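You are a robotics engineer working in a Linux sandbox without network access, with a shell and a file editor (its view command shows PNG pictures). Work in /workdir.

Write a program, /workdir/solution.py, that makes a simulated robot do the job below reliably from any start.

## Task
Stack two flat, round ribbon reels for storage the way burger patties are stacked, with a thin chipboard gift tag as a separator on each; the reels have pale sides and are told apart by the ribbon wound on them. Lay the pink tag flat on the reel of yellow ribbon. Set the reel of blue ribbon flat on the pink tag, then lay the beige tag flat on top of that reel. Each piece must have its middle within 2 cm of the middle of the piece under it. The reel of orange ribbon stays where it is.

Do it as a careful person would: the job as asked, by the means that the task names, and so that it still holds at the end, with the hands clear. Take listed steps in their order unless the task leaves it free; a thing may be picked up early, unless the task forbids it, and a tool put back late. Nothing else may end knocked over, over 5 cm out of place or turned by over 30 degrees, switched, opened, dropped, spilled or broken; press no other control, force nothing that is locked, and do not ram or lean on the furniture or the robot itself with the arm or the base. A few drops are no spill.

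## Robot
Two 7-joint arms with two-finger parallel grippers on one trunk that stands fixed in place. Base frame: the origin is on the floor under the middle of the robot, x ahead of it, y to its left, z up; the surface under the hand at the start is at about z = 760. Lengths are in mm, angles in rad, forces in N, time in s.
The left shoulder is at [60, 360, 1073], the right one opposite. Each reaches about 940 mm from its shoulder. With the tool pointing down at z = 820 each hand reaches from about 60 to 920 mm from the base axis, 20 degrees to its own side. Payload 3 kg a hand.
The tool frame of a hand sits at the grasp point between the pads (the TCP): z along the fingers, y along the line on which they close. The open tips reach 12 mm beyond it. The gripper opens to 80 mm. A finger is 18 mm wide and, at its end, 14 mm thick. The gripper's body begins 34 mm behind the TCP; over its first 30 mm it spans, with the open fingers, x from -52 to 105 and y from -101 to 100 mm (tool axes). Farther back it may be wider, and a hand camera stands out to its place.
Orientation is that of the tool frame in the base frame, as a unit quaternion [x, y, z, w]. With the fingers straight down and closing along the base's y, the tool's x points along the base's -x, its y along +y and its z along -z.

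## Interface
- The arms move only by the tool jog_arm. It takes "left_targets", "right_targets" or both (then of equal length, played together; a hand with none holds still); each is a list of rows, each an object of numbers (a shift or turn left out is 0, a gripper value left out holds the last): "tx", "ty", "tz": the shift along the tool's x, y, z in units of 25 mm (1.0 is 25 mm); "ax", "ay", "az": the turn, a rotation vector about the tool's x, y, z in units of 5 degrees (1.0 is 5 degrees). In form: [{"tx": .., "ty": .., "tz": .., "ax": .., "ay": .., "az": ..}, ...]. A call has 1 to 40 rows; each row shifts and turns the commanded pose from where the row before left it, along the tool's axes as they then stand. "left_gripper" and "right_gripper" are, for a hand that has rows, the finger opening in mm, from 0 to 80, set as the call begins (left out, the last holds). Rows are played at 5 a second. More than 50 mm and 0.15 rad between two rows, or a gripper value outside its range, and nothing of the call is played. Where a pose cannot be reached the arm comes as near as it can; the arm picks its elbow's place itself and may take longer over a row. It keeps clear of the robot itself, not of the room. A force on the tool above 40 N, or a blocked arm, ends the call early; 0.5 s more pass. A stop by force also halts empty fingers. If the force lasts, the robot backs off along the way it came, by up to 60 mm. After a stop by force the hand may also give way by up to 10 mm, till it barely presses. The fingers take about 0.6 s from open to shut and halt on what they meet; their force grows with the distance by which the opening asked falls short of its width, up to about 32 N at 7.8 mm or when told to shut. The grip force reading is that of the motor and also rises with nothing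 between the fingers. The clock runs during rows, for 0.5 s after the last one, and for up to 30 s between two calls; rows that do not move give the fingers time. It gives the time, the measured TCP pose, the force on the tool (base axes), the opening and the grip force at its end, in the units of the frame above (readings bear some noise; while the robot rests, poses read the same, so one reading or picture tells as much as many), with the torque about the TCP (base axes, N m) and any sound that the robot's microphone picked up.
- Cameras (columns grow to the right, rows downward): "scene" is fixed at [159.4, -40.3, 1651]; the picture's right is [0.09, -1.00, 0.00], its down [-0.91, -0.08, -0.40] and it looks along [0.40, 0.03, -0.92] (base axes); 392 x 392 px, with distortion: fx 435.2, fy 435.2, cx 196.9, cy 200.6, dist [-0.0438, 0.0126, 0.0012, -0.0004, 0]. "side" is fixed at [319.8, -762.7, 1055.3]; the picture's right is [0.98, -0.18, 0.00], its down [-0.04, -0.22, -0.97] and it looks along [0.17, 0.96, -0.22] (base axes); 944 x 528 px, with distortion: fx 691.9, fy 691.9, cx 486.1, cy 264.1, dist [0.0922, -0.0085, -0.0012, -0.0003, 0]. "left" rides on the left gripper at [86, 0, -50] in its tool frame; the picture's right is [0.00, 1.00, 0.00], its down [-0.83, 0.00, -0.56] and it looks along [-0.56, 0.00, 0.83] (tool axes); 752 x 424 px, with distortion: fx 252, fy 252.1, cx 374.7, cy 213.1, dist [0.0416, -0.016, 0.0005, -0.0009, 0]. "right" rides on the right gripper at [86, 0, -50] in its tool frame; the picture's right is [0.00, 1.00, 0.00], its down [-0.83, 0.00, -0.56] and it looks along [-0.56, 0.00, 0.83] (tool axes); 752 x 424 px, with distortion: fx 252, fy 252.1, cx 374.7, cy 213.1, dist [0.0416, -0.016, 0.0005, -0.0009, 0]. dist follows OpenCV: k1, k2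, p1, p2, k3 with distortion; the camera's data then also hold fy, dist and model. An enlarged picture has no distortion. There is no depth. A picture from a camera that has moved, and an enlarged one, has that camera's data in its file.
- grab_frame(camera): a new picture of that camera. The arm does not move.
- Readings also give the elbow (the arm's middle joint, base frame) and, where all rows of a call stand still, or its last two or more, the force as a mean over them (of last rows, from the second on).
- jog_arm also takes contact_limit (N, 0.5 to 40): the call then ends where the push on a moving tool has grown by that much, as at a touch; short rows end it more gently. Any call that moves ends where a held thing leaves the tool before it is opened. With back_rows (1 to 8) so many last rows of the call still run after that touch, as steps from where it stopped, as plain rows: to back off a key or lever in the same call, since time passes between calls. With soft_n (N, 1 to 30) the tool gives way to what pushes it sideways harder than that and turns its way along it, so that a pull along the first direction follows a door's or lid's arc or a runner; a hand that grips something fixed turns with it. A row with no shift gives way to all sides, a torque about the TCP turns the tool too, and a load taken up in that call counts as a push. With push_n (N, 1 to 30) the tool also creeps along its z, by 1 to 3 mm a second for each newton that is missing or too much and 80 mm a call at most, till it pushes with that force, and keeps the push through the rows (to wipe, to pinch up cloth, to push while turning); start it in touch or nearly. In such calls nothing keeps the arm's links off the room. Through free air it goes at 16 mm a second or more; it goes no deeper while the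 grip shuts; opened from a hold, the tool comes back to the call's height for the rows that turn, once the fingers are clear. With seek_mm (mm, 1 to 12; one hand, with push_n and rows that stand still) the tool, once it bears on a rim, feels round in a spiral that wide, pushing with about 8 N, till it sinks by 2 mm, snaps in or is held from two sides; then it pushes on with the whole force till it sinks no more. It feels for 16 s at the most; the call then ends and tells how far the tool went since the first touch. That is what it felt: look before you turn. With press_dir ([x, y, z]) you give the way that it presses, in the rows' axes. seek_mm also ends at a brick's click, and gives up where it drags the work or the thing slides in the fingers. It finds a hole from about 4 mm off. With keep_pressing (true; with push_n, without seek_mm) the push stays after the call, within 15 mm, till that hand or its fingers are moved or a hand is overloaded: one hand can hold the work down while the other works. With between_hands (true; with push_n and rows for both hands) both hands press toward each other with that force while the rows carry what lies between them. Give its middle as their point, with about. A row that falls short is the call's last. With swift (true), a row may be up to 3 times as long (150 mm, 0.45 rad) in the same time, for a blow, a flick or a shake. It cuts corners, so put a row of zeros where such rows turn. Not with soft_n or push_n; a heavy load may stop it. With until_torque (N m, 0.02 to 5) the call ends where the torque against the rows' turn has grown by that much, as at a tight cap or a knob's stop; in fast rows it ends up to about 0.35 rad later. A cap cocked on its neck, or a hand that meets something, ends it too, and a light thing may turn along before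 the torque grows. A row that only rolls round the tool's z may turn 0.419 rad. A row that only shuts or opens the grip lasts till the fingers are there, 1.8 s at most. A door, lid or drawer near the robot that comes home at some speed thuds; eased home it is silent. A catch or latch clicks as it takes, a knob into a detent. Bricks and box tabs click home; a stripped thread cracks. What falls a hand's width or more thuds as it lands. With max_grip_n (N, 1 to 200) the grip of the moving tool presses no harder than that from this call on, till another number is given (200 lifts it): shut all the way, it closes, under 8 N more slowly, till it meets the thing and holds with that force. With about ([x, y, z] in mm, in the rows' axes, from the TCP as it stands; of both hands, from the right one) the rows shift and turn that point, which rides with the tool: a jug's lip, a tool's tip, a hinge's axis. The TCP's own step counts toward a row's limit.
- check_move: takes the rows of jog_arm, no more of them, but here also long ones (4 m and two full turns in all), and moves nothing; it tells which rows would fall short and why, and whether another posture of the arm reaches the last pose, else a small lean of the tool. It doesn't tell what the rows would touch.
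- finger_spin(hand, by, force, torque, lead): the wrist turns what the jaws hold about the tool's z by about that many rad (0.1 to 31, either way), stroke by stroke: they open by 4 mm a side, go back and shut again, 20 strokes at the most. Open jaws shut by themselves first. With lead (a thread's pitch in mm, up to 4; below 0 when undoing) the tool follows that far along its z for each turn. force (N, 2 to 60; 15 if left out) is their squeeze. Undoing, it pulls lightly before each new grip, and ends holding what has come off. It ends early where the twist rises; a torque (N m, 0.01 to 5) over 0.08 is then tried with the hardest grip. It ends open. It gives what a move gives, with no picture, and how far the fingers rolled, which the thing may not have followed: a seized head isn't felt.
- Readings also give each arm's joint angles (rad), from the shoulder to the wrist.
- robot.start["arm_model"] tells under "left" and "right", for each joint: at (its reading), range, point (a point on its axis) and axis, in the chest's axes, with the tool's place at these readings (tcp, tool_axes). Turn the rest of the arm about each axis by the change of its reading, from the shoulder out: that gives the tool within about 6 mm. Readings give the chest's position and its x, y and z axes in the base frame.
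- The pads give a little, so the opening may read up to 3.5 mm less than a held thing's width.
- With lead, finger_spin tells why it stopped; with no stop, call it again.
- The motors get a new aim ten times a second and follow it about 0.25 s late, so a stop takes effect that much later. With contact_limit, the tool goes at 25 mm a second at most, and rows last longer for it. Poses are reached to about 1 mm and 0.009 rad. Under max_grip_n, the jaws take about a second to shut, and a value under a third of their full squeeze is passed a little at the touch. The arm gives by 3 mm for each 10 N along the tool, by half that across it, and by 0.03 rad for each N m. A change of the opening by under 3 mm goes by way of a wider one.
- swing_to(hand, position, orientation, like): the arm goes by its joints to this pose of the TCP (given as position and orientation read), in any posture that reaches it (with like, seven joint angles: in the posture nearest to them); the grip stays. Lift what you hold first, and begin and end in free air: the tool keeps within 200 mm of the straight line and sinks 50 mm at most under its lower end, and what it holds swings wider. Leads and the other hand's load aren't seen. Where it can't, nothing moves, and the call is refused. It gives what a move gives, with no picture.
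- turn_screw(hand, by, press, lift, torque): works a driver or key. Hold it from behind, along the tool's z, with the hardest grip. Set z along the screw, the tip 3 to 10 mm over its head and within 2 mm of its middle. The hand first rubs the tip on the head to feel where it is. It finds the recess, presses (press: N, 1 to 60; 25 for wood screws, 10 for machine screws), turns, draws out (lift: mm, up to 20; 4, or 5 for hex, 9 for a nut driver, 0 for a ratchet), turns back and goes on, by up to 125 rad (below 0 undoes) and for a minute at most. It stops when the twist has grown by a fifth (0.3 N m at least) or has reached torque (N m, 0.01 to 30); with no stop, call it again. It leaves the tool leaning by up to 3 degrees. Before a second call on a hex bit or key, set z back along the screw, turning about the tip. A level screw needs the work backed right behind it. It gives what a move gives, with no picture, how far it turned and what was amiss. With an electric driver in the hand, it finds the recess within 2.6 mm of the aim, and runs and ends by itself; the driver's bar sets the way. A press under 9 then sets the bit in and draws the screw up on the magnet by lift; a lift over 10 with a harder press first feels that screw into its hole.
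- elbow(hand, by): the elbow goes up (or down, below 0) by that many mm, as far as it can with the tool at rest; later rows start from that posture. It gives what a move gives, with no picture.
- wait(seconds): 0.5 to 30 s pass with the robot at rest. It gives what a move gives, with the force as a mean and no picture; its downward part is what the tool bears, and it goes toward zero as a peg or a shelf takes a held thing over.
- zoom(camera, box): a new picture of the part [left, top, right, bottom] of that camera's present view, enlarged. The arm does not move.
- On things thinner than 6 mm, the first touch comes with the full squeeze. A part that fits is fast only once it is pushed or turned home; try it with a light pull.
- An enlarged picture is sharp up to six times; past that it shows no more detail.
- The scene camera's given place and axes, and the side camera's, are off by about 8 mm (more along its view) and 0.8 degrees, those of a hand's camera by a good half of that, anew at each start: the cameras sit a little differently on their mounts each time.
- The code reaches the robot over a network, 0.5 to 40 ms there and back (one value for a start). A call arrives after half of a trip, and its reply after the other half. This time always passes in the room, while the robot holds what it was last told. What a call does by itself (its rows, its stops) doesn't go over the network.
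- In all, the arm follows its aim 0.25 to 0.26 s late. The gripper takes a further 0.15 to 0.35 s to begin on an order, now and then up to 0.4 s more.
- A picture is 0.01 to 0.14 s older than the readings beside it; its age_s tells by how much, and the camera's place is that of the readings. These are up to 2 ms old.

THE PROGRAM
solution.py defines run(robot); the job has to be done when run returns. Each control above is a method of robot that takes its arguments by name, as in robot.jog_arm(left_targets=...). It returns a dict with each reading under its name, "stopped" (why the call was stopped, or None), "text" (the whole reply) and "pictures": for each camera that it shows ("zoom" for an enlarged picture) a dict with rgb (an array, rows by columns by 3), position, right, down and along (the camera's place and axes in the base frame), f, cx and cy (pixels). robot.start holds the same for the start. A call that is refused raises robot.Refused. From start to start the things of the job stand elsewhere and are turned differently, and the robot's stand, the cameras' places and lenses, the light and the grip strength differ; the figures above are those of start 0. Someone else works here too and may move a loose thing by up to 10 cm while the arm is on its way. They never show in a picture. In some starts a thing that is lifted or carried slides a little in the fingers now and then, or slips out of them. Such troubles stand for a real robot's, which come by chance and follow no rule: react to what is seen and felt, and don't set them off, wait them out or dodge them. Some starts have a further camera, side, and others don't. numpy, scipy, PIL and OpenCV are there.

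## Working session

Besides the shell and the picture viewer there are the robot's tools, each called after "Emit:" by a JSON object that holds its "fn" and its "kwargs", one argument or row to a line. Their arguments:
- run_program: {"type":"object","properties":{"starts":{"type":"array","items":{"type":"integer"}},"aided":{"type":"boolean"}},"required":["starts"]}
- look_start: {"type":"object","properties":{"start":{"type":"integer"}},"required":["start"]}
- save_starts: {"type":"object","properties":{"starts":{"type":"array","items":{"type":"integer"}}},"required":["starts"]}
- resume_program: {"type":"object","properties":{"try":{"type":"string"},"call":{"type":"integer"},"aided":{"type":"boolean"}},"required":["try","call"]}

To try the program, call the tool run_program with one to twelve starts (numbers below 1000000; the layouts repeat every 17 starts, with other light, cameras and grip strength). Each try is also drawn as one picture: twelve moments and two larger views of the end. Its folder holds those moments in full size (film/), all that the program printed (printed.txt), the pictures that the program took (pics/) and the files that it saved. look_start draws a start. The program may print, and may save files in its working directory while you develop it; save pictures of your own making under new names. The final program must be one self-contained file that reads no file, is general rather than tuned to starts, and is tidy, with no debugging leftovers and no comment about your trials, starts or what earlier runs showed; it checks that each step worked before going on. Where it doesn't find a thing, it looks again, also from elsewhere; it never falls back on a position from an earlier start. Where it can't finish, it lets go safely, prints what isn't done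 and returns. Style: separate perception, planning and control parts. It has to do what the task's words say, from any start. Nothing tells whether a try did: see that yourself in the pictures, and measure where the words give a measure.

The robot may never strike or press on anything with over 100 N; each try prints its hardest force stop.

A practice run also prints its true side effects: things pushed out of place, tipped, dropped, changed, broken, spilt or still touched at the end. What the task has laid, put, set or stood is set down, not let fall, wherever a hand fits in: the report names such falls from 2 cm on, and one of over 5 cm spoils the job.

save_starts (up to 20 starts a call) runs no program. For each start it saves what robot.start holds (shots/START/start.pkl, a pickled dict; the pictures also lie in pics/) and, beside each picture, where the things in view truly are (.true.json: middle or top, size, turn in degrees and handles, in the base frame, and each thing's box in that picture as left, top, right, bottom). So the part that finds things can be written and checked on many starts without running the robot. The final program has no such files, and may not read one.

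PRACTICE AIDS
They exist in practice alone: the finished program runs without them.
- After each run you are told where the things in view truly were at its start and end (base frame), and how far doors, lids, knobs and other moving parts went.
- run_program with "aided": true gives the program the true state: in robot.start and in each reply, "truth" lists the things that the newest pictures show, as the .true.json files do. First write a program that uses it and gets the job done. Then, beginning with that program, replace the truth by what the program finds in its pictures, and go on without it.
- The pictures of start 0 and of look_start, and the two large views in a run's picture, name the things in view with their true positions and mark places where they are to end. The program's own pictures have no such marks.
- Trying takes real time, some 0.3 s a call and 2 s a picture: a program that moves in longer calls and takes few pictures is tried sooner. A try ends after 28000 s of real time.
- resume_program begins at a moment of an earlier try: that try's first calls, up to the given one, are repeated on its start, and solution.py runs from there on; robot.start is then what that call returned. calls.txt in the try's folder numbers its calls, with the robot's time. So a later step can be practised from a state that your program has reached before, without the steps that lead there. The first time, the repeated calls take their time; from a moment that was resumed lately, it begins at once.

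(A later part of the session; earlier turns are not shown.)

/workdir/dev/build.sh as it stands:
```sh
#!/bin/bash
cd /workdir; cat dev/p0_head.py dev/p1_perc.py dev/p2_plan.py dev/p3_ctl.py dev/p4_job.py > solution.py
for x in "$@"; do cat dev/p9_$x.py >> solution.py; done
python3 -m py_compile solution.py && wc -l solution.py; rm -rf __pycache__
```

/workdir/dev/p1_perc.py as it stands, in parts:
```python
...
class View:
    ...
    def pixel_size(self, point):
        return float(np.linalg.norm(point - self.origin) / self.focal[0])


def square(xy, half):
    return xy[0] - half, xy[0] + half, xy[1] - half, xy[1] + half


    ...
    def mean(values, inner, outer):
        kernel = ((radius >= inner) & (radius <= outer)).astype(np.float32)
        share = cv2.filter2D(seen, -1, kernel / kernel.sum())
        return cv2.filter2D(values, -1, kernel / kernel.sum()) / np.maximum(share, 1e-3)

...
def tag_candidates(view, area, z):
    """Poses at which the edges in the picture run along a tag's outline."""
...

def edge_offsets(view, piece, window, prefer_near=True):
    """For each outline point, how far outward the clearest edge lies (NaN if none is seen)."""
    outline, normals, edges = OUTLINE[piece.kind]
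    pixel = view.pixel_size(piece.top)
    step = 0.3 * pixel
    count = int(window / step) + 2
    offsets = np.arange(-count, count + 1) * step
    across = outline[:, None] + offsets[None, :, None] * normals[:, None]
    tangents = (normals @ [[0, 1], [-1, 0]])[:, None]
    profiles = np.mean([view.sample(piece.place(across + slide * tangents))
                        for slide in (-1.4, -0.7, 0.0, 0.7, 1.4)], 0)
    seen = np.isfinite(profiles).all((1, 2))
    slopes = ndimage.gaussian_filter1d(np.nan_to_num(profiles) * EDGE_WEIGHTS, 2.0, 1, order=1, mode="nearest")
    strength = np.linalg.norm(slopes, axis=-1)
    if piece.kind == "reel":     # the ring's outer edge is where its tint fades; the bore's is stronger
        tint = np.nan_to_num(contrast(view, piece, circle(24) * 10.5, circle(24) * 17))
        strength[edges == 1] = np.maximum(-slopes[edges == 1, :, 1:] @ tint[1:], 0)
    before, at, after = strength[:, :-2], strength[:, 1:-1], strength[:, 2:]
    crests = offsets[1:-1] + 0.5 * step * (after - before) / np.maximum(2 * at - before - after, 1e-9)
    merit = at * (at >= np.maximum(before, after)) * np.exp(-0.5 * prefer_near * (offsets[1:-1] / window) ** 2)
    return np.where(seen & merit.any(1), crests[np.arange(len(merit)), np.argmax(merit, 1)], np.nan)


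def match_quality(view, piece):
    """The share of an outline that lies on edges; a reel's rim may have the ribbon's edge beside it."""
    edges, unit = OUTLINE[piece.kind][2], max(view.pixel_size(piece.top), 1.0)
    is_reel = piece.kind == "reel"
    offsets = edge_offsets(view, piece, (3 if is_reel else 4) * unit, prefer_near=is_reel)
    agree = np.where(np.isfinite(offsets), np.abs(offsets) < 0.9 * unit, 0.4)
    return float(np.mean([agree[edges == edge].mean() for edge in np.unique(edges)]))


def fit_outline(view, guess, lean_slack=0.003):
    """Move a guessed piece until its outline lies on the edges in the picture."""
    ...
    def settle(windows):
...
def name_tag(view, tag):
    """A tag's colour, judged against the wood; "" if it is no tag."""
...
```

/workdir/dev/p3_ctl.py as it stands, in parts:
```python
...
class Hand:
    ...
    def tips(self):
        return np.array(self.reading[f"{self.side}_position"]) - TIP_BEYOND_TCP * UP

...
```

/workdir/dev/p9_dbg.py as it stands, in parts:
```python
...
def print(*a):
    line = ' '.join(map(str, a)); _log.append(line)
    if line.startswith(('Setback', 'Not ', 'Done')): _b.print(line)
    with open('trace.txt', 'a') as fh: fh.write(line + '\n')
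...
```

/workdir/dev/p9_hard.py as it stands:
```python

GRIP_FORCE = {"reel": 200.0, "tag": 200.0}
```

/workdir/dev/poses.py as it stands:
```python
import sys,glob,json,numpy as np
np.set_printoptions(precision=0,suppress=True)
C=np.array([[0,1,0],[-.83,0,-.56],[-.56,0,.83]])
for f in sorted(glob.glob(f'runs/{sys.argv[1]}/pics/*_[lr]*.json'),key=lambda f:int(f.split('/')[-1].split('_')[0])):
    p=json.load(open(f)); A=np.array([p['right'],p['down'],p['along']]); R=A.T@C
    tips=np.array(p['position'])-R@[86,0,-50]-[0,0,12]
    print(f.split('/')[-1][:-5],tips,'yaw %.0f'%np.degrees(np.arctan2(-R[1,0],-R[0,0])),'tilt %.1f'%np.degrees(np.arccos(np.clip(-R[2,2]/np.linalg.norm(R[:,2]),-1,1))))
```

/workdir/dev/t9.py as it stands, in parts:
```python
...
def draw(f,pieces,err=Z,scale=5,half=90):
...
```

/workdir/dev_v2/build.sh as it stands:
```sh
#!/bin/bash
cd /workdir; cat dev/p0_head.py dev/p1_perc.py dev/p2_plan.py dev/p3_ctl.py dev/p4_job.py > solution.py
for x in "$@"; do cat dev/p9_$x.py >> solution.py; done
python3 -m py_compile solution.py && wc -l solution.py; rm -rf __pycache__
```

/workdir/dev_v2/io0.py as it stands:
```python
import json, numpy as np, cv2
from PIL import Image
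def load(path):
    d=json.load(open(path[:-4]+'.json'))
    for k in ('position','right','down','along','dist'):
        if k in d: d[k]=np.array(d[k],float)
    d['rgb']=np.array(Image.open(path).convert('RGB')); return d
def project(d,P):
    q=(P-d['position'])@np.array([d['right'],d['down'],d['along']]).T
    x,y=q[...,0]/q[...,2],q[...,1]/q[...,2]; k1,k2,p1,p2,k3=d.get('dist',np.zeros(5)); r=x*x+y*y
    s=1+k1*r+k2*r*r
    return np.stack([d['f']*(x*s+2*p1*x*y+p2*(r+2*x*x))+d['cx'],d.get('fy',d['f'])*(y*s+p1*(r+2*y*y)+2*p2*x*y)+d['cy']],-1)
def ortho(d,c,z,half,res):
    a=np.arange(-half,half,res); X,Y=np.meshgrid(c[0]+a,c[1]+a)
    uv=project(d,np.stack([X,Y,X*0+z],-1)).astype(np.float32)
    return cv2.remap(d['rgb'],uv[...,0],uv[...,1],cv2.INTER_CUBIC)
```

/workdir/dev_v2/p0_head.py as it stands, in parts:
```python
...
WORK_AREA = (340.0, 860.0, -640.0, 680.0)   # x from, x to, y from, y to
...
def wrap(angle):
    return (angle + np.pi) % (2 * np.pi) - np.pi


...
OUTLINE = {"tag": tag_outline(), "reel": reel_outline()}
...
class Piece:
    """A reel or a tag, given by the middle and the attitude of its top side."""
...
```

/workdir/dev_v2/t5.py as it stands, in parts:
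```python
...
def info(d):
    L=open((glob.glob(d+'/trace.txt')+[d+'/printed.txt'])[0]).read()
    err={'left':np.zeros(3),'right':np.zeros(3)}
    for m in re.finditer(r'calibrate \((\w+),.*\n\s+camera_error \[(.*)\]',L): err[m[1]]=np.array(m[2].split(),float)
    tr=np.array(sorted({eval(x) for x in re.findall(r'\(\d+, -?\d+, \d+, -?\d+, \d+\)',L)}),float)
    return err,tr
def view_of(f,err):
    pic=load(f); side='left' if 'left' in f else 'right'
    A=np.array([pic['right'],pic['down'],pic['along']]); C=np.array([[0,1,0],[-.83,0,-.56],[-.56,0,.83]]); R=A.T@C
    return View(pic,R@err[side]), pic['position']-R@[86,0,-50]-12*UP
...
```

```bash
cd /workdir && rm dev/p9_hard.py && dev/build.sh && cmp solution.py dev/solution_v3.py && sed -n 1,60p runs/016_start213/trace.txt | cut -c1-200; python3 dev/poses.py 016_start213 | head -24; cat dev/t9.py; cat dev/t8.py
```

```text
1277 solution.py
      t1.2 r n3 [ 469.1 -248.5  989.1] y0 w79.9 f0.1   TRUE [(603, -86, 769, -29, 0), (526, -330, 769, -130, 0), (665, -370, 769, -90, 0), (514, 101, 761, -90, 0), (622, 408, 761, -90, 0)]
      t3.1 l n6 [469.  249.5 991.3] y0 w80.3 f0.0   
   survey () -> None
      {<orange [ 666.8 -368.9  777.2] y0 t0.0 q0.98>,<yellow [600.1 -85.2 781.3] y0 t0.1 q1.00>,<blue [ 526.6 -329.7  778.9] y-0 t0.0 q1.00>,<pink [522.6  93.8 760.4] y270 t0.0 q0.96>,<beige [630.4 40
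>> carry_onto (right,pink,yellow)
      t14.2 l n11 [430.1 541.5 989.1] y0 w80.3 f0.1   
      t18.7 r n20 [524.2  92.2 822.5] y90 w65.8 f0.0   
   inspect (right,pink,1.57) -> <pink [514.8 103.3 762.8] y271 t0.6 q0.88>
      t23.6 r n14 [514.5 103.4 826. ] y153 w65.8 f0.0   
   inspect (right,pink,2.67) -> <pink [519.2 103.9 775.5] y268 t6.1 q0.85>
      t33.2 r n14 [519.3 103.6 837.2] y216 w65.8 f0.1   
   inspect (right,pink,3.77) -> <pink [511.8 102.1 765.1] y270 t4.2 q0.83>
   calibrate (right,<pink [514.8 103.3 762.8] y271 t0.6 q0.88>) -> None
     camera_error [0. 0. 0.]
      t46.1 r n27 [511.5 103.1 826.8] y90 w65.8 f0.1   
   inspect (right,pink,1.57) -> <pink [514.8 103.2 762.4] y271 t0.1 q1.00>
      t50.8 r n14 [514.6 103.4 824.5] y153 w65.8 f0.1   
   inspect (right,pink,2.67) -> <pink [519.7 104.2 776.3] y269 t6.3 q0.84>
      t59.5 r n14 [519.5 102.8 838. ] y216 w65.8 f0.1   
   inspect (right,pink,3.77) -> <pink [517.9 112.4 777.4] y270 t5.6 q0.84>
   calibrate (right,<pink [514.8 103.2 762.4] y271 t0.1 q1.00>) -> None
     camera_error [0. 0. 0.]
      t70.8 r n27 [518.1 112.5 839.4] y91 w65.8 f0.1   
      t73.5 r n3 [514.5 103.8 824.2] y90 w65.8 f0.0   
   inspect (right,pink,1.58) -> <pink [514.6 103.3 762.6] y271 t0.4 q1.00>
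      t77.8 r n14 [515.7 103.9 825.7] y153 w65.8 f0.0   
   inspect (right,pink,2.67) -> <pink [512.7 103.5 764. ] y272 t3.6 q0.83>
      t88.3 r n14 [512.4 102.  823.8] y216 w65.8 f0.0   
   inspect (right,pink,3.77) -> <pink [512.1 102.6 765.4] y270 t3.5 q0.83>
   calibrate (right,<pink [514.6 103.3 762.6] y271 t0.4 q1.00>) -> None
     camera_error [1.1 1.  1.8]
      t99.0 r n27 [512.6 103.3 826.3] y90 w65.8 f0.0   
   inspect (right,pink,1.57) -> <pink [513.8 101.9 760.8] y271 t0.5 q1.00>
      t101.5 r n3 [513.2 101.7 784.6] y90 w65.8 f0.1   
   still_there True <pink [513.8 102.1 761.1] y271 t0.5 q0.96>
      t110.3 r n50 [514.3 101.8 759.9] y90 w65.8 f0.0 c touch 
      t112.3 r n1 [514.4 101.4 759.8] y90 w55.3 f12.1 m  TRUE [(515, 101, 761, -90, 0)]
      t113.0 r n1 [514.4 101.4 759.8] y90 w55.3 f12.1   
      t114.6 r n5 [514.9 101.9 787.1] y90 w55.3 f11.8   TRUE [(515, 101, 788, -90, 0)]
      t117.4 r n8 [544.4 -12.  785.4] y60 w55.3 f11.6   TRUE [(665, -370, 769, -90, 0), (544, -12, 786, -120, 0)]
   target 761.2516849975045 {<yellow [604.  -85.  778.5] y-0 t0.1 q0.90>}
   peek (right,<yellow [600.1 -85.2 781.3] y0 t0.1 q1.00>,779.80) -> (<yellow [604.  -85.  778.5] y-0 t0.1 q0.90>,view)
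   held {<pink [544.2 -12.1 786.6] y240 t0.7 q0.91>}
>> set_down (right,[604.2 -84.9],779.80,0.00)
      t121.5 r n6 [605.1 -85.8 786.4] y60 w55.3 f11.9   TRUE [(605, -86, 787, -120, 0)]
      t124.2 r n19 [605.6 -85.6 780. ] y60 w55.3 f11.9 c touch TRUE [(605, -86, 781, -120, 0)]
      t125.5 r n1 [604.3 -85.8 780.9] y60 w55.3 f11.9   TRUE [(604, -86, 782, -120, 0)]
      t126.6 r n1 [604.3 -85.9 780.9] y60 w66.1 f0.0 m  TRUE [(604, -86, 781, -120, 0)]
      t128.3 r n6 [605.  -84.2 805.6] y60 w66.1 f0.0   
>> check_layer (right,pink)
      t129.4 r n3 [605.2 -85.5 821.2] y60 w66.1 f0.1   
      t130.5 r n3 [603.9 -85.2 843.5] y60 w66.1 f0.1   
   inspect (right,pink,1.05) -> <pink [603.8 -86.  780.8] y240 t0.2 q0.98>
      t133.1 r n4 [ 565.5 -155.1  844.3] y60 w66.1 f0.1   
   layers (<yellow [601.8 -86.  779.8] y0 t0.0 q0.97>)
>> carry_onto (right,blue,pink)
      t135.7 r n10 [ 524.2 -329.1  840.7] y17 w79.9 f0.1   
   inspect (right,blue,0.29) -> <blue [ 525.6 -329.3  778.1] y-0 t0.8 q1.00>
      t139.4 r n14 [ 525.4 -329.4  840.3] y80 w79.9 f0.0   
   inspect (right,blue,1.40) -> <blue [ 525.6 -328.9  778. ] y0 t0.8 q1.00>
000_left [551. 353. 951.] yaw -0 tilt 0.2
000_right [ 506. -228.  976.] yaw -0 tilt 0.2
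002_right [ 468. -248.  990.] yaw 0 tilt 0.2
004_left [469. 250. 991.] yaw 0 tilt 0.2
008_right [524.  93. 823.] yaw 90 tilt 0.3
011_right [514. 104. 826.] yaw 153 tilt 0.3
014_right [519. 104. 838.] yaw -144 tilt 0.2
017_right [511. 104. 827.] yaw 90 tilt 0.3
019_right [514. 104. 825.] yaw 153 tilt 0.3
022_right [519. 103. 838.] yaw -144 tilt 0.3
025_right [517. 113. 840.] yaw 91 tilt 0.3
027_right [514. 105. 825.] yaw 90 tilt 0.5
030_right [515. 105. 826.] yaw 153 tilt 0.3
033_right [512. 103. 824.] yaw -144 tilt 0.2
036_right [512. 104. 827.] yaw 90 tilt 0.4
038_right [512. 102. 785.] yaw 90 tilt 0.4
046_right [544. -11. 786.] yaw 60 tilt 0.5
055_right [603. -84. 844.] yaw 60 tilt 0.1
058_right [ 565. -154.  845.] yaw 60 tilt 0.5
060_right [ 524. -328.  841.] yaw 17 tilt 0.2
062_right [ 525. -329.  841.] yaw 80 tilt 0.4
065_right [ 525. -330.  840.] yaw 143 tilt 0.4
067_right [ 524. -328.  843.] yaw 17 tilt 0.2
070_right [ 526. -328.  786.] yaw 17 tilt 0.2
import sys; sys.path.insert(0,'dev')
exec(open('dev/t8.py').read().split("if __name__")[0])
from PIL import Image
def draw(f,pieces,err=Z,scale=5,half=90):
    v,tips=view_of(f,err); im=cv2.resize(load(f)['rgb'],None,fx=scale,fy=scale,interpolation=cv2.INTER_CUBIC)
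    for p,col in zip(pieces,[(0,255,0),(255,255,0),(0,255,255)]):
        pts=OUTLINE[p.kind][0]
        if p.kind=='tag': pts=np.vstack([pts,TAG_HOLE+circle(12)*2.5])
        for u in v.project(p.place(pts)): cv2.circle(im,tuple(np.rint((u+0.5)*scale-0.5).astype(int).tolist()),1,col,-1)
    c=np.rint(v.project(pieces[0].top)*scale).astype(int); h=half*scale
    im=np.pad(im,((h,h),(h,h),(0,0)))
    return im[c[1]+h//3:c[1]+2*h-h//3,c[0]:c[0]+2*h]
if __name__=='__main__':
    ims=[]
    for n in ('008','011'):
        f=f'runs/010_start102/pics/{n}_left.png'; v,tips=view_of(f,Z)
        g=tag_candidates(v,square(tips[:2],170),762.2)[0]
        p=fit_outline(v,g,lean_slack=0.05)
        ims.append(draw(f,[p,g]))
    Image.fromarray(np.hstack(ims)).save('m1.png')
import sys; sys.path.insert(0,'dev')
exec(open('dev/t5.py').read().split("def work")[0])
np.set_printoptions(precision=2,suppress=True,linewidth=200)
Z={'left':np.zeros(3),'right':np.zeros(3)}
def show(f,kind='tag',zs=(762.2,),err=Z):
    v,tips=view_of(f,err); print(f,tips,'wood',v.wood)
    for z in zs:
        for g in CANDIDATES[kind](v,square(tips[:2],170),z):
            p=fit_outline(v,g,lean_slack=0.05)
            if p is None: print('   guess',g.top,np.degrees(g.yaw).round(),'None'); continue
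            extra=''
            if kind=='tag':
                hole = median_colour(v.sample(p.place(TAG_HOLE + circle(8) * 1.5)))
                steps = np.linalg.norm(v.sample(p.place(TAG_HOLE + circle(8) * 5.8)) - hole, axis=1)
                extra=f'steps {steps} tint {median_colour(v.sample(p.place(grid(-39,27,-22,22,5.5))))-v.wood}'
            print('   guess',g.top,np.degrees(g.yaw).round(),'->',p.top,np.degrees(p.yaw).round(),f'tilt {np.degrees(p.tilt):.1f} q {p.quality:.2f}',repr(NAME[kind](v,p)),extra if p.quality>0.5 else '')
if __name__=='__main__':
    for f in sys.argv[2:]: show(f,zs=[float(z) for z in sys.argv[1].split(',')])
```

```bash
cd /workdir && cat > dev/t11.py <<'E'
import sys; sys.path.insert(0,'dev')
exec(open('dev/t9.py').read().split("\nif __name__=='__main__':\n    ims")[0])
ims=[]
for n in ('017','011','014','033'):
    f=f'runs/016_start213/pics/{n}_right.png'; v,tips=view_of(f,Z)
    g=tag_candidates(v,square(tips[:2],170),762.2)[0]
    p=fit_outline(v,g,lean_slack=0.05); q=fit_outline(v,g)
    print(n,g.top,p.top,np.degrees(p.tilt),p.quality,'| stiff',q.top,q.quality, np.bincount(OUTLINE['tag'][2], np.abs(edge_offsets(v,p,4,False))<0.9)/np.bincount(OUTLINE['tag'][2]))
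    ims.append(draw(f,[p]))
Image.fromarray(np.vstack([np.hstack(ims[:2]),np.hstack(ims[2:])])).save('/tmp/m1.png')
E
python3 dev/t11.py; python3 dev/t8.py 762.2 runs/016_start213/pics/011_right.png runs/016_start213/pics/014_right.png | cut -c1-150
```

```text
017 [514.97 101.8  762.2 ] [514.78 103.26 762.37] 0.125860498671918 1.0 | stiff [514.79 103.28 762.32] 1.0 [1. 1. 1. 1. 1. 1.]
011 [511.79 104.08 762.2 ] [512.97 103.45 764.13] 3.588338060676773 0.8333333333333334 | stiff [512.83 103.39 762.83] 0.8333333333333334 [1. 1. 1. 1. 1. 0.]
014 [510.72 102.25 762.2 ] [511.78 102.14 765.06] 4.172410477162162 0.8333333333333334 | stiff [511.39 101.85 762.6 ] 0.8333333333333334 [1. 1. 1. 1. 1. 0.]
033 [512.08 102.55 762.2 ] [512.13 102.55 765.38] 3.492036118698796 0.8333333333333334 | stiff [511.63 102.1  762.75] 0.8333333333333334 [1. 1. 1. 1. 1. 0.]
runs/016_start213/pics/011_right.png [513.79 104.08 826.38] wood [4.72 0.08 0.07]
   guess [511.79 104.08 762.2 ] 270.0 -> [512.97 103.45 764.13] 272.0 tilt 3.6 q 0.83 'pink' steps [0.62 0.55 0.51 0.49 0.55 0.62 0.67 0.67] tint [-0.
   guess [455.79 112.08 762.2 ] 90.0 -> [453.66 112.57 761.15] 89.0 tilt 1.8 q 0.63 '' steps [0.03 0.01 0.03 0.02 0.01 0.02 0.04 0.03] tint [-0.25  0.
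   guess [509.79 192.08 762.2 ] 90.0 -> [508.39 192.65 760.9 ] 91.0 tilt 0.5 q 0.65 '' steps [0.01 0.01 0.01 0.04 0.04 0.03 0.01 0.02] tint [0.11 0.04
   guess [525.79 176.08 762.2 ] 0.0 -> [525.34 175.94 762.11] 0.0 tilt 0.2 q 0.49 '' 
   guess [571.79 114.08 762.2 ] 90.0 -> [570.86 113.34 766.53] 91.0 tilt 4.1 q 0.28 '' 
runs/016_start213/pics/014_right.png [518.72 104.25 837.63] wood [4.59 0.13 0.21]
   guess [510.72 102.25 762.2 ] 270.0 -> [511.78 102.14 765.06] 270.0 tilt 4.2 q 0.83 'pink' steps [0.62 0.58 0.57 0.58 0.62 0.67 0.68 0.67] tint [ 0.
   guess [510.72  14.25 762.2 ] 270.0 -> [514.16  19.3  768.33] 269.0 tilt 2.0 q 0.55 '' steps [0.01 0.04 0.02 0.02 0.02 0.01 0.01 0.02] tint [0.22 0.
   guess [508.72 134.25 762.2 ] 96.0 -> [510.14 134.6  762.51] 91.0 tilt 6.0 q 0.40 '' 
   guess [506.72 190.25 762.2 ] 90.0 -> [508.94 189.93 765.05] 91.0 tilt 2.3 q 0.65 '' steps [0.04 0.03 0.01 0.05 0.03 0.02 0.01 0.03] tint [ 0.3  -0.
```

View /tmp/m1.png

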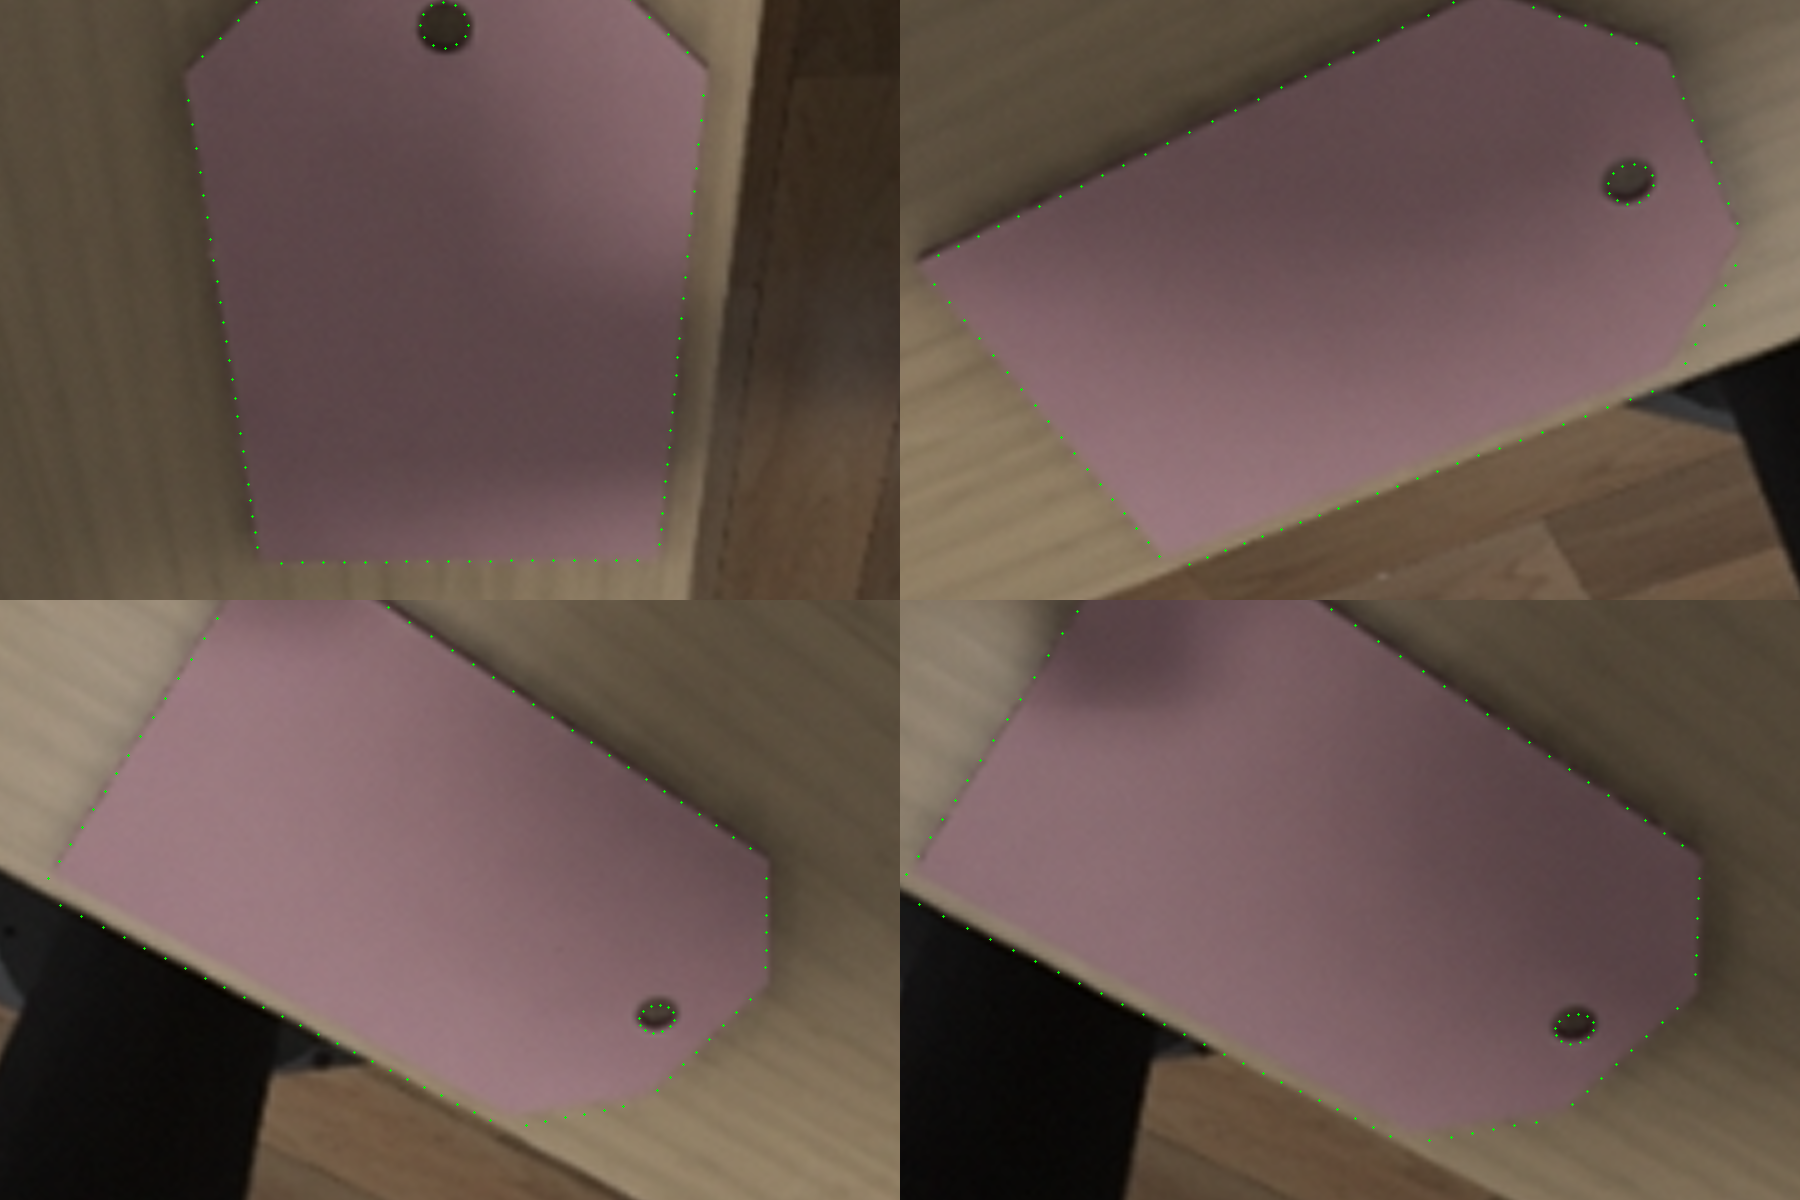

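```bash
cd /workdir && cat dev/t5.py dev/t10.py; ls runs/016_start213/pics | head; cat runs/016_start213/pics/011_right.json | head -c 1200; nproc; ls shots | wc -l
```

```text
import sys,json,glob,time,re,pickle; sys.path.insert(0,'dev')
from io0 import load
from multiprocessing import Pool
exec(open('dev/p0_head.py').read()+open('dev/p1_perc.py').read()+open('dev/p2_plan.py').read())
cv2.setNumThreads(1)
def info(d):
    L=open((glob.glob(d+'/trace.txt')+[d+'/printed.txt'])[0]).read()
    err={'left':np.zeros(3),'right':np.zeros(3)}
    for m in re.finditer(r'calibrate \((\w+),.*\n\s+camera_error \[(.*)\]',L): err[m[1]]=np.array(m[2].split(),float)
    tr=np.array(sorted({eval(x) for x in re.findall(r'\(\d+, -?\d+, \d+, -?\d+, \d+\)',L)}),float)
    return err,tr
def view_of(f,err):
    pic=load(f); side='left' if 'left' in f else 'right'
    A=np.array([pic['right'],pic['down'],pic['along']]); C=np.array([[0,1,0],[-.83,0,-.56],[-.56,0,.83]]); R=A.T@C
    return View(pic,R@err[side]), pic['position']-R@[86,0,-50]-12*UP
def work(a):
    f,err,tr=a; v,tips=view_of(f,err); out=[]
    area=WORK_AREA if tips[2]>900 else square(tips[:2],170)
    for z in (762.2,782.2,804.4):
        for g in tag_candidates(v,area,z):
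            p=fit_outline(v,g,lean_slack=0.003 if tips[2]>900 else 0.05)
            if p and p.quality>0.55:
                px=v.pixel_size(p.top)
                ok=(np.linalg.norm(tr[:,:2]-p.xy,axis=1)<6+7*px)&(abs(tr[:,2]-p.top[2])<8+7*px)&(abs(wrap(np.radians(tr[:,3])-p.yaw))<0.2)
                out.append((f,err,p.__dict__,bool(ok.any()),tips))
    return out
if __name__=='__main__':
    jobs=[]
    for d in sys.argv[1:]:
        err,tr=info(d); fs=sorted(glob.glob(d+'/pics/*_[lr]*.png'))[2:]
        if len(fs)>70: fs=fs[:15]+fs[15::max(1,len(fs)//55)]
        jobs+=[(f,err,tr) for f in fs]
    print(len(jobs))
    with Pool() as P: res=sum(P.map(work,jobs,4),[])
    pickle.dump(res,open('dev/tagset.pkl','wb')); print(len(res),sum(r[3] for r in res))
import sys; sys.path.insert(0,'dev')
exec(open('dev/t5.py').read().split("def work")[0])
def work(a):
    d,e=a; out={}
    for f in sorted(glob.glob(d+'/pics/00[24]_*.png')):
        pic=load(f); v=View(pic,e*pic['along'])
        for kind in THICKNESS:
            for c,p in find_pieces(v,kind,WORK_AREA,760.).items(): out[c]=max(out.get(c,0),p.quality)
    return d,e,{c:round(out.get(c,0),2) for c in KIND}
if __name__=='__main__':
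    with Pool() as P:
        for r in P.map(work,[(d,e) for d in sorted(glob.glob('runs/010_*')) for e in (-22,0,22)]): print(*r)
000_left.json
000_left.png
000_right.json
000_right.png
000_scene.json
000_scene.png
000_side.json
000_side.png
002_right.json
002_right.png
{"position": [590.9, 65.2, 888.0], "right": [-0.4508, -0.8926, 0.0012], "down": [-0.7372, 0.373, 0.5635], "along": [-0.5034, 0.2532, -0.8261], "f": 252.0, "cx": 374.7, "cy": 213.1, "fy": 252.1, "dist": [0.0416, -0.016, 0.0005, -0.0009, 0], "model": "radial", "age_s": 0.027}2
42
```

```bash
cd /workdir && cat > dev/t12.py <<'E'
import sys; sys.path.insert(0,'dev')
exec(open('dev/t5.py').read().split("def work")[0])
def cand(a):
    f,err,tr=a; v,tips=view_of(f,err)
    area=WORK_AREA if tips[2]>900 else square(tips[:2],170)
    near=tr[np.linalg.norm(tr[:,:2]-tips[:2],axis=1)<130]
    zs=[762.2]+[z for z in (782.2,804.4) if (abs(near[:,2]-z+1.5)<2).any() and tips[2]>z+55]
    return f,err,tr,tips,[(g.top,g.yaw) for z in zs for g in tag_candidates(v,area,z)[:4]]
if __name__=='__main__':
    jobs=[]
    for d in sorted(glob.glob('runs/01[45689]_*')):
        err,tr=info(d); fs=sorted(glob.glob(d+'/pics/*_[lr]*.png'))[2:]
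        if len(fs)>30: fs=fs[:14]+fs[14::max(1,len(fs)//16)]
        jobs+=[(f,err,tr) for f in fs]
    print(len(jobs),flush=True)
    with Pool() as P: res=P.map(cand,jobs,4)
    pickle.dump(res,open('dev/cands.pkl','wb'))
E
time OMP_NUM_THREADS=1 python3 dev/t12.py
```

```text
1042
Still running in the background as job /tmp/bash_jobs.1000/f9b1bac1148f (pid 6019).
```

```bash
cd /workdir && cat > dev/t13.py <<'E'
import sys; sys.path.insert(0,'dev')
exec(open('dev/t5.py').read().split("def work")[0])
src=open('dev/p1_perc.py').read()
body=src[src.index('def edge_offsets'):src.index('def match_quality')]
def variant(cap):
    b=body
    if cap: b=b.replace("merit = at * (","merit = (np.minimum(at, %f) if piece.kind == 'tag' else at) * ("%cap)
    exec(b,globals())
def work(a):
    cap,(f,err,tr,tips,gs)=a; variant(cap); v,_=view_of(f,err); best={}
    for top,yaw in gs:
        p=fit_outline(v,Piece('tag',top,yaw),lean_slack=0.003 if tips[2]>900 else 0.05)
        c=name_tag(v,p) if p else ''
        if c and (c not in best or p.quality>best[c][0]):
            ok=abs(wrap(np.radians(tr[:,3])-p.yaw))<0.2
            d=np.linalg.norm(tr[:,:2]-p.xy,axis=1)+0.2*abs(tr[:,2]+1-p.top[2])+1000*~ok
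            t=tr[np.argmin(d)]
            best[c]=(p.quality,np.linalg.norm(t[:2]-p.xy) if d.min()<999 else 999,p.top[2]-t[2]-1,np.degrees(p.tilt)-t[4],v.pixel_size(p.top))
    return f,best
if __name__=='__main__':
    data=pickle.load(open('dev/cands.pkl','rb'))
    for cap in map(float,sys.argv[1:]):
        with Pool() as P: res=P.map(work,[(cap,x) for x in data],8)
        pickle.dump(res,open(f'dev/res_{cap}.pkl','wb'))
E
echo ok
```

```text
ok
```

```bash
cd /workdir && time OMP_NUM_THREADS=1 python3 dev/t13.py 0 0.02 0.012
```

```text
Still running in the background as job /tmp/bash_jobs.1000/ea7ef35f5934 (pid 6198).
```

```bash
cd /workdir && cat > dev/t14.py <<'E'
import sys,pickle,numpy as np
R={c:dict(pickle.load(open(f'dev/res_{float(c)}.pkl','rb'))) for c in sys.argv[1:]}
for c,res in R.items():
    for col in ('pink','beige'):
        for near in (True,False):
            a=np.array([b[col] for f,b in res.items() if col in b and (b[col][4]<0.75)==near])
            true=a[a[:,1]<5+7*a[:,4]]; false=a[a[:,1]>=5+7*a[:,4]]
            print(c,col,'near' if near else 'far ',f'true {len(true)} likely {(true[:,0]>0.7).sum()} sure {(true[:,0]>0.85).sum()} meanq {true[:,0].mean():.3f} xy50/90 {np.percentile(true[:,1],[50,90]).round(2)} |z|50/90 {np.percentile(abs(true[:,2]),[50,90]).round(2)} tilt>2: {(abs(true[:,3])>2).sum()} | false {len(false)} likely {(false[:,0]>0.7).sum()}')
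for c,res in R.items():
    print(c,[(f[-13:-10],np.round(b['pink'][:4],2).tolist()) for f,b in res.items() if '016_start213' in f and 'pink' in b][2:8])
E
sleep 500; ls dev/res_*
```

```text
dev/res_0.0.pkl
dev/res_0.012.pkl
dev/res_0.02.pkl
```

```bash
cd /workdir && python3 dev/t14.py 0 0.02 0.012
```

```text
0 pink near true 303 likely 303 sure 294 meanq 0.984 xy50/90 [0.91 1.38] |z|50/90 [0.34 1.27] tilt>2: 9 | false 0 likely 0
0 pink far  true 158 likely 150 sure 128 meanq 0.913 xy50/90 [2.35 5.28] |z|50/90 [1.52 5.34] tilt>2: 5 | false 5 likely 3
0 beige near true 198 likely 196 sure 173 meanq 0.946 xy50/90 [0.97 1.55] |z|50/90 [0.31 1.1 ] tilt>2: 7 | false 0 likely 0
0 beige far  true 173 likely 171 sure 147 meanq 0.934 xy50/90 [1.79 4.55] |z|50/90 [1.24 5.2 ] tilt>2: 4 | false 2 likely 0
0.02 pink near true 303 likely 302 sure 239 meanq 0.954 xy50/90 [0.92 1.6 ] |z|50/90 [0.37 1.33] tilt>2: 9 | false 0 likely 0
0.02 pink far  true 153 likely 150 sure 124 meanq 0.920 xy50/90 [2.17 5.39] |z|50/90 [1.46 4.73] tilt>2: 1 | false 5 likely 4
0.02 beige near true 196 likely 192 sure 148 meanq 0.928 xy50/90 [0.99 1.67] |z|50/90 [0.33 1.11] tilt>2: 5 | false 0 likely 0
0.02 beige far  true 169 likely 162 sure 144 meanq 0.920 xy50/90 [1.92 4.5 ] |z|50/90 [1.21 4.9 ] tilt>2: 4 | false 1 likely 0
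0.012 pink near true 303 likely 301 sure 239 meanq 0.956 xy50/90 [0.92 1.62] |z|50/90 [0.37 1.29] tilt>2: 6 | false 0 likely 0
0.012 pink far  true 153 likely 151 sure 126 meanq 0.917 xy50/90 [2.17 5.25] |z|50/90 [1.45 4.73] tilt>2: 2 | false 4 likely 4
0.012 beige near true 197 likely 192 sure 136 meanq 0.915 xy50/90 [1.01 1.89] |z|50/90 [0.39 1.27] tilt>2: 8 | false 0 likely 0
0.012 beige far  true 166 likely 160 sure 139 meanq 0.915 xy50/90 [1.91 4.5 ] |z|50/90 [1.21 4.94] tilt>2: 4 | false 1 likely 0
0 [('008', [0.88, 0.86, 0.85, 0.64]), ('011', [0.83, 0.53, 2.23, 3.59]), ('014', [0.83, 0.96, 3.17, 4.17]), ('017', [1.0, 0.9, 0.46, 0.13]), ('019', [0.83, 0.65, 2.17, 3.54]), ('022', [0.83, 0.98, 2.51, 4.39])]
0.02 [('008', [0.93, 0.86, 0.85, 0.64]), ('011', [0.83, 0.53, 2.22, 3.59]), ('014', [0.83, 0.96, 3.16, 4.17]), ('017', [1.0, 0.9, 0.46, 0.13]), ('019', [0.83, 0.7, 2.06, 3.55]), ('022', [0.83, 0.98, 2.51, 4.39])]
0.012 [('008', [1.0, 0.86, 0.85, 0.63]), ('011', [0.99, 0.55, 0.81, 0.4]), ('014', [1.0, 0.77, 0.39, 0.25]), ('017', [1.0, 0.9, 0.46, 0.13]), ('019', [0.99, 0.66, 0.81, 0.35]), ('022', [1.0, 0.93, -0.06, 0.24])]
```

```bash
cd /workdir && python3 - <<'E'
s=open('dev/t13.py').read()
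a=s.index("body=src"); b=s.index("def work")
s=s[:a]+'''body=src[src.index('def edge_offsets'):src.index('def ribbon_colour')]
def variant(k):
    b=body
    b=b.replace("window, prefer_near=True)","window, prefer_near=1.0, plain=np.inf)").replace("merit = at * (","merit = (np.minimum(at, plain) if piece.kind == 'tag' else at) * (")
    b=b.replace("prefer_near=is_reel)","prefer_near=1.0 if is_reel else 0.01, plain=0.012)")
    if k==1: b=b.replace("max(window, 1.6 * pixel))","max(window, 1.6 * pixel), plain=0.012)")
    if k==2:
        b=b.replace("def settle(windows)","def settle(windows, plain)").replace("max(window, 1.6 * pixel))","max(window, 1.6 * pixel), plain=plain)")
        b=b.replace("((4.5, 3.0, 2.0), (1.6, 1.6))))","((4.5, 3.0, 2.0), (1.6, 1.6), (4.5, 3.0, 2.0)), (np.inf, np.inf, 0.012)))")
    exec(b,globals())
'''+s[b:]
open('dev/t13.py','w').write(s)
E
time OMP_NUM_THREADS=1 python3 dev/t13.py 1 2; python3 dev/t14.py 0 1 2
```

```text
  File "/workdir/dev/t13.py", line 14
    def work")[0])
            ^
SyntaxError: unterminated string literal (detected at line 14)

real	0m0.073s
user	0m0.062s
sys	0m0.001s
Traceback (most recent call last):
  File "/workdir/dev/t14.py", line 2, in <module>
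    R={c:dict(pickle.load(open(f'dev/res_{float(c)}.pkl','rb'))) for c in sys.argv[1:]}
                          ~~~~^^^^^^^^^^^^^^^^^^^^^^^^^^^^^^^^
FileNotFoundError: [Errno 2] No such file or directory: 'dev/res_1.0.pkl'
```

```bash
cd /workdir && python3 - <<'E'
s=open('dev/t13.py').read()
a=s.index('def work")[0])\nsrc',s.index('exec(b,globals())')); b=s.index("def work(a)")
open('dev/t13.py','w').write(s[:a]+s[b:])
E
time OMP_NUM_THREADS=1 python3 dev/t13.py 1 2; python3 dev/t14.py 0 1 2
```

```text
Still running in the background as job /tmp/bash_jobs.1000/465579e2202e (pid 6284).
```

```bash
cat /tmp/bash_jobs.1000/465579e2202e/stdout /tmp/bash_jobs.1000/465579e2202e/stderr
```

```text
0 pink near true 303 likely 303 sure 294 meanq 0.984 xy50/90 [0.91 1.38] |z|50/90 [0.34 1.27] tilt>2: 9 | false 0 likely 0
0 pink far  true 158 likely 150 sure 128 meanq 0.913 xy50/90 [2.35 5.28] |z|50/90 [1.52 5.34] tilt>2: 5 | false 5 likely 3
0 beige near true 198 likely 196 sure 173 meanq 0.946 xy50/90 [0.97 1.55] |z|50/90 [0.31 1.1 ] tilt>2: 7 | false 0 likely 0
0 beige far  true 173 likely 171 sure 147 meanq 0.934 xy50/90 [1.79 4.55] |z|50/90 [1.24 5.2 ] tilt>2: 4 | false 2 likely 0
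1 pink near true 303 likely 303 sure 302 meanq 0.996 xy50/90 [0.92 1.63] |z|50/90 [0.38 1.31] tilt>2: 6 | false 0 likely 0
1 pink far  true 156 likely 153 sure 140 meanq 0.962 xy50/90 [2.23 5.51] |z|50/90 [1.46 5.21] tilt>2: 4 | false 4 likely 4
1 beige near true 199 likely 199 sure 174 meanq 0.951 xy50/90 [1.02 1.94] |z|50/90 [0.39 1.28] tilt>2: 8 | false 0 likely 0
1 beige far  true 172 likely 171 sure 155 meanq 0.953 xy50/90 [1.93 4.58] |z|50/90 [1.27 4.99] tilt>2: 5 | false 5 likely 3
2 pink near true 304 likely 303 sure 302 meanq 0.996 xy50/90 [0.91 1.38] |z|50/90 [0.34 1.21] tilt>2: 4 | false 1 likely 0
2 pink far  true 158 likely 156 sure 141 meanq 0.960 xy50/90 [2.3  5.36] |z|50/90 [1.52 5.32] tilt>2: 6 | false 6 likely 4
2 beige near true 198 likely 198 sure 174 meanq 0.954 xy50/90 [0.97 1.58] |z|50/90 [0.31 1.14] tilt>2: 7 | false 0 likely 0
2 beige far  true 175 likely 174 sure 159 meanq 0.955 xy50/90 [1.84 4.82] |z|50/90 [1.34 5.27] tilt>2: 5 | false 4 likely 2
0 [('008', [0.88, 0.86, 0.85, 0.64]), ('011', [0.83, 0.53, 2.23, 3.59]), ('014', [0.83, 0.96, 3.17, 4.17]), ('017', [1.0, 0.9, 0.46, 0.13]), ('019', [0.83, 0.65, 2.17, 3.54]), ('022', [0.83, 0.98, 2.51, 4.39])]
1 [('008', [1.0, 0.86, 0.85, 0.63]), ('011', [0.99, 0.55, 0.81, 0.4]), ('014', [1.0, 0.77, 0.39, 0.25]), ('017', [1.0, 0.9, 0.46, 0.13]), ('019', [0.99, 0.66, 0.81, 0.35]), ('022', [1.0, 0.93, -0.06, 0.24])]
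2 [('008', [1.0, 0.86, 0.85, 0.64]), ('011', [0.99, 0.55, 0.81, 0.39]), ('014', [1.0, 0.77, 0.39, 0.25]), ('017', [1.0, 0.9, 0.46, 0.13]), ('019', [1.0, 0.66, 0.81, 0.35]), ('022', [1.0, 0.93, -0.06, 0.24])]

real	13m33.763s
user	26m22.248s
sys	0m13.135s
```

```bash
cd /workdir && python3 - <<'E'
import pickle,numpy as np
R={c:dict(pickle.load(open(f'dev/res_{float(c)}.pkl','rb'))) for c in (0,2)}
for f in R[0]:
    for col in ('pink','beige'):
        a=[R[c][f].get(col) for c in (0,2)]
        if any(x and x[1]>=5+7*x[4] for x in a): print(f,col,[x and np.round(x,2).tolist() for x in a])
E
```

```text
runs/014_start100/pics/053_right.png pink [[0.72, 24.49, -16.85, 5.55, 1.02], [0.79, 24.49, -16.85, 5.55, 1.02]]
runs/015_start114/pics/047_right.png beige [None, [0.75, 26.11, 15.27, 1.12, 1.16]]
runs/015_start115/pics/068_right.png pink [[0.69, 33.65, -15.87, 5.29, 1.16], [0.76, 33.65, -15.87, 5.29, 1.16]]
runs/015_start168/pics/045_right.png pink [[0.66, 16.3, -14.98, 5.83, 0.85], [0.69, 16.3, -14.98, 5.83, 0.85]]
runs/018_start307/pics/028_left.png beige [[0.62, 999.0, 0.51, 0.65, 0.97], [0.62, 999.0, 0.51, 0.65, 0.97]]
runs/018_start308/pics/078_right.png pink [None, [0.63, 259.69, -4.78, 1.95, 1.23]]
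runs/018_start308/pics/103_right.png beige [[0.59, 999.0, 2.95, 3.34, 0.97], [0.64, 999.0, 2.25, 1.71, 0.97]]
runs/018_start310/pics/028_left.png pink [None, [0.63, 999.0, -23.47, -0.54, 0.5]]
runs/019_start301/pics/038_right.png beige [None, [0.75, 28.89, 17.53, 0.93, 1.11]]
runs/019_start302/pics/045_right.png pink [[0.76, 29.73, -15.15, 4.05, 1.18], [0.84, 29.73, -15.15, 4.05, 1.18]]
runs/019_start302/pics/048_right.png pink [[0.82, 18.91, -13.83, 6.25, 1.0], [0.84, 18.91, -13.83, 6.25, 1.0]]
```

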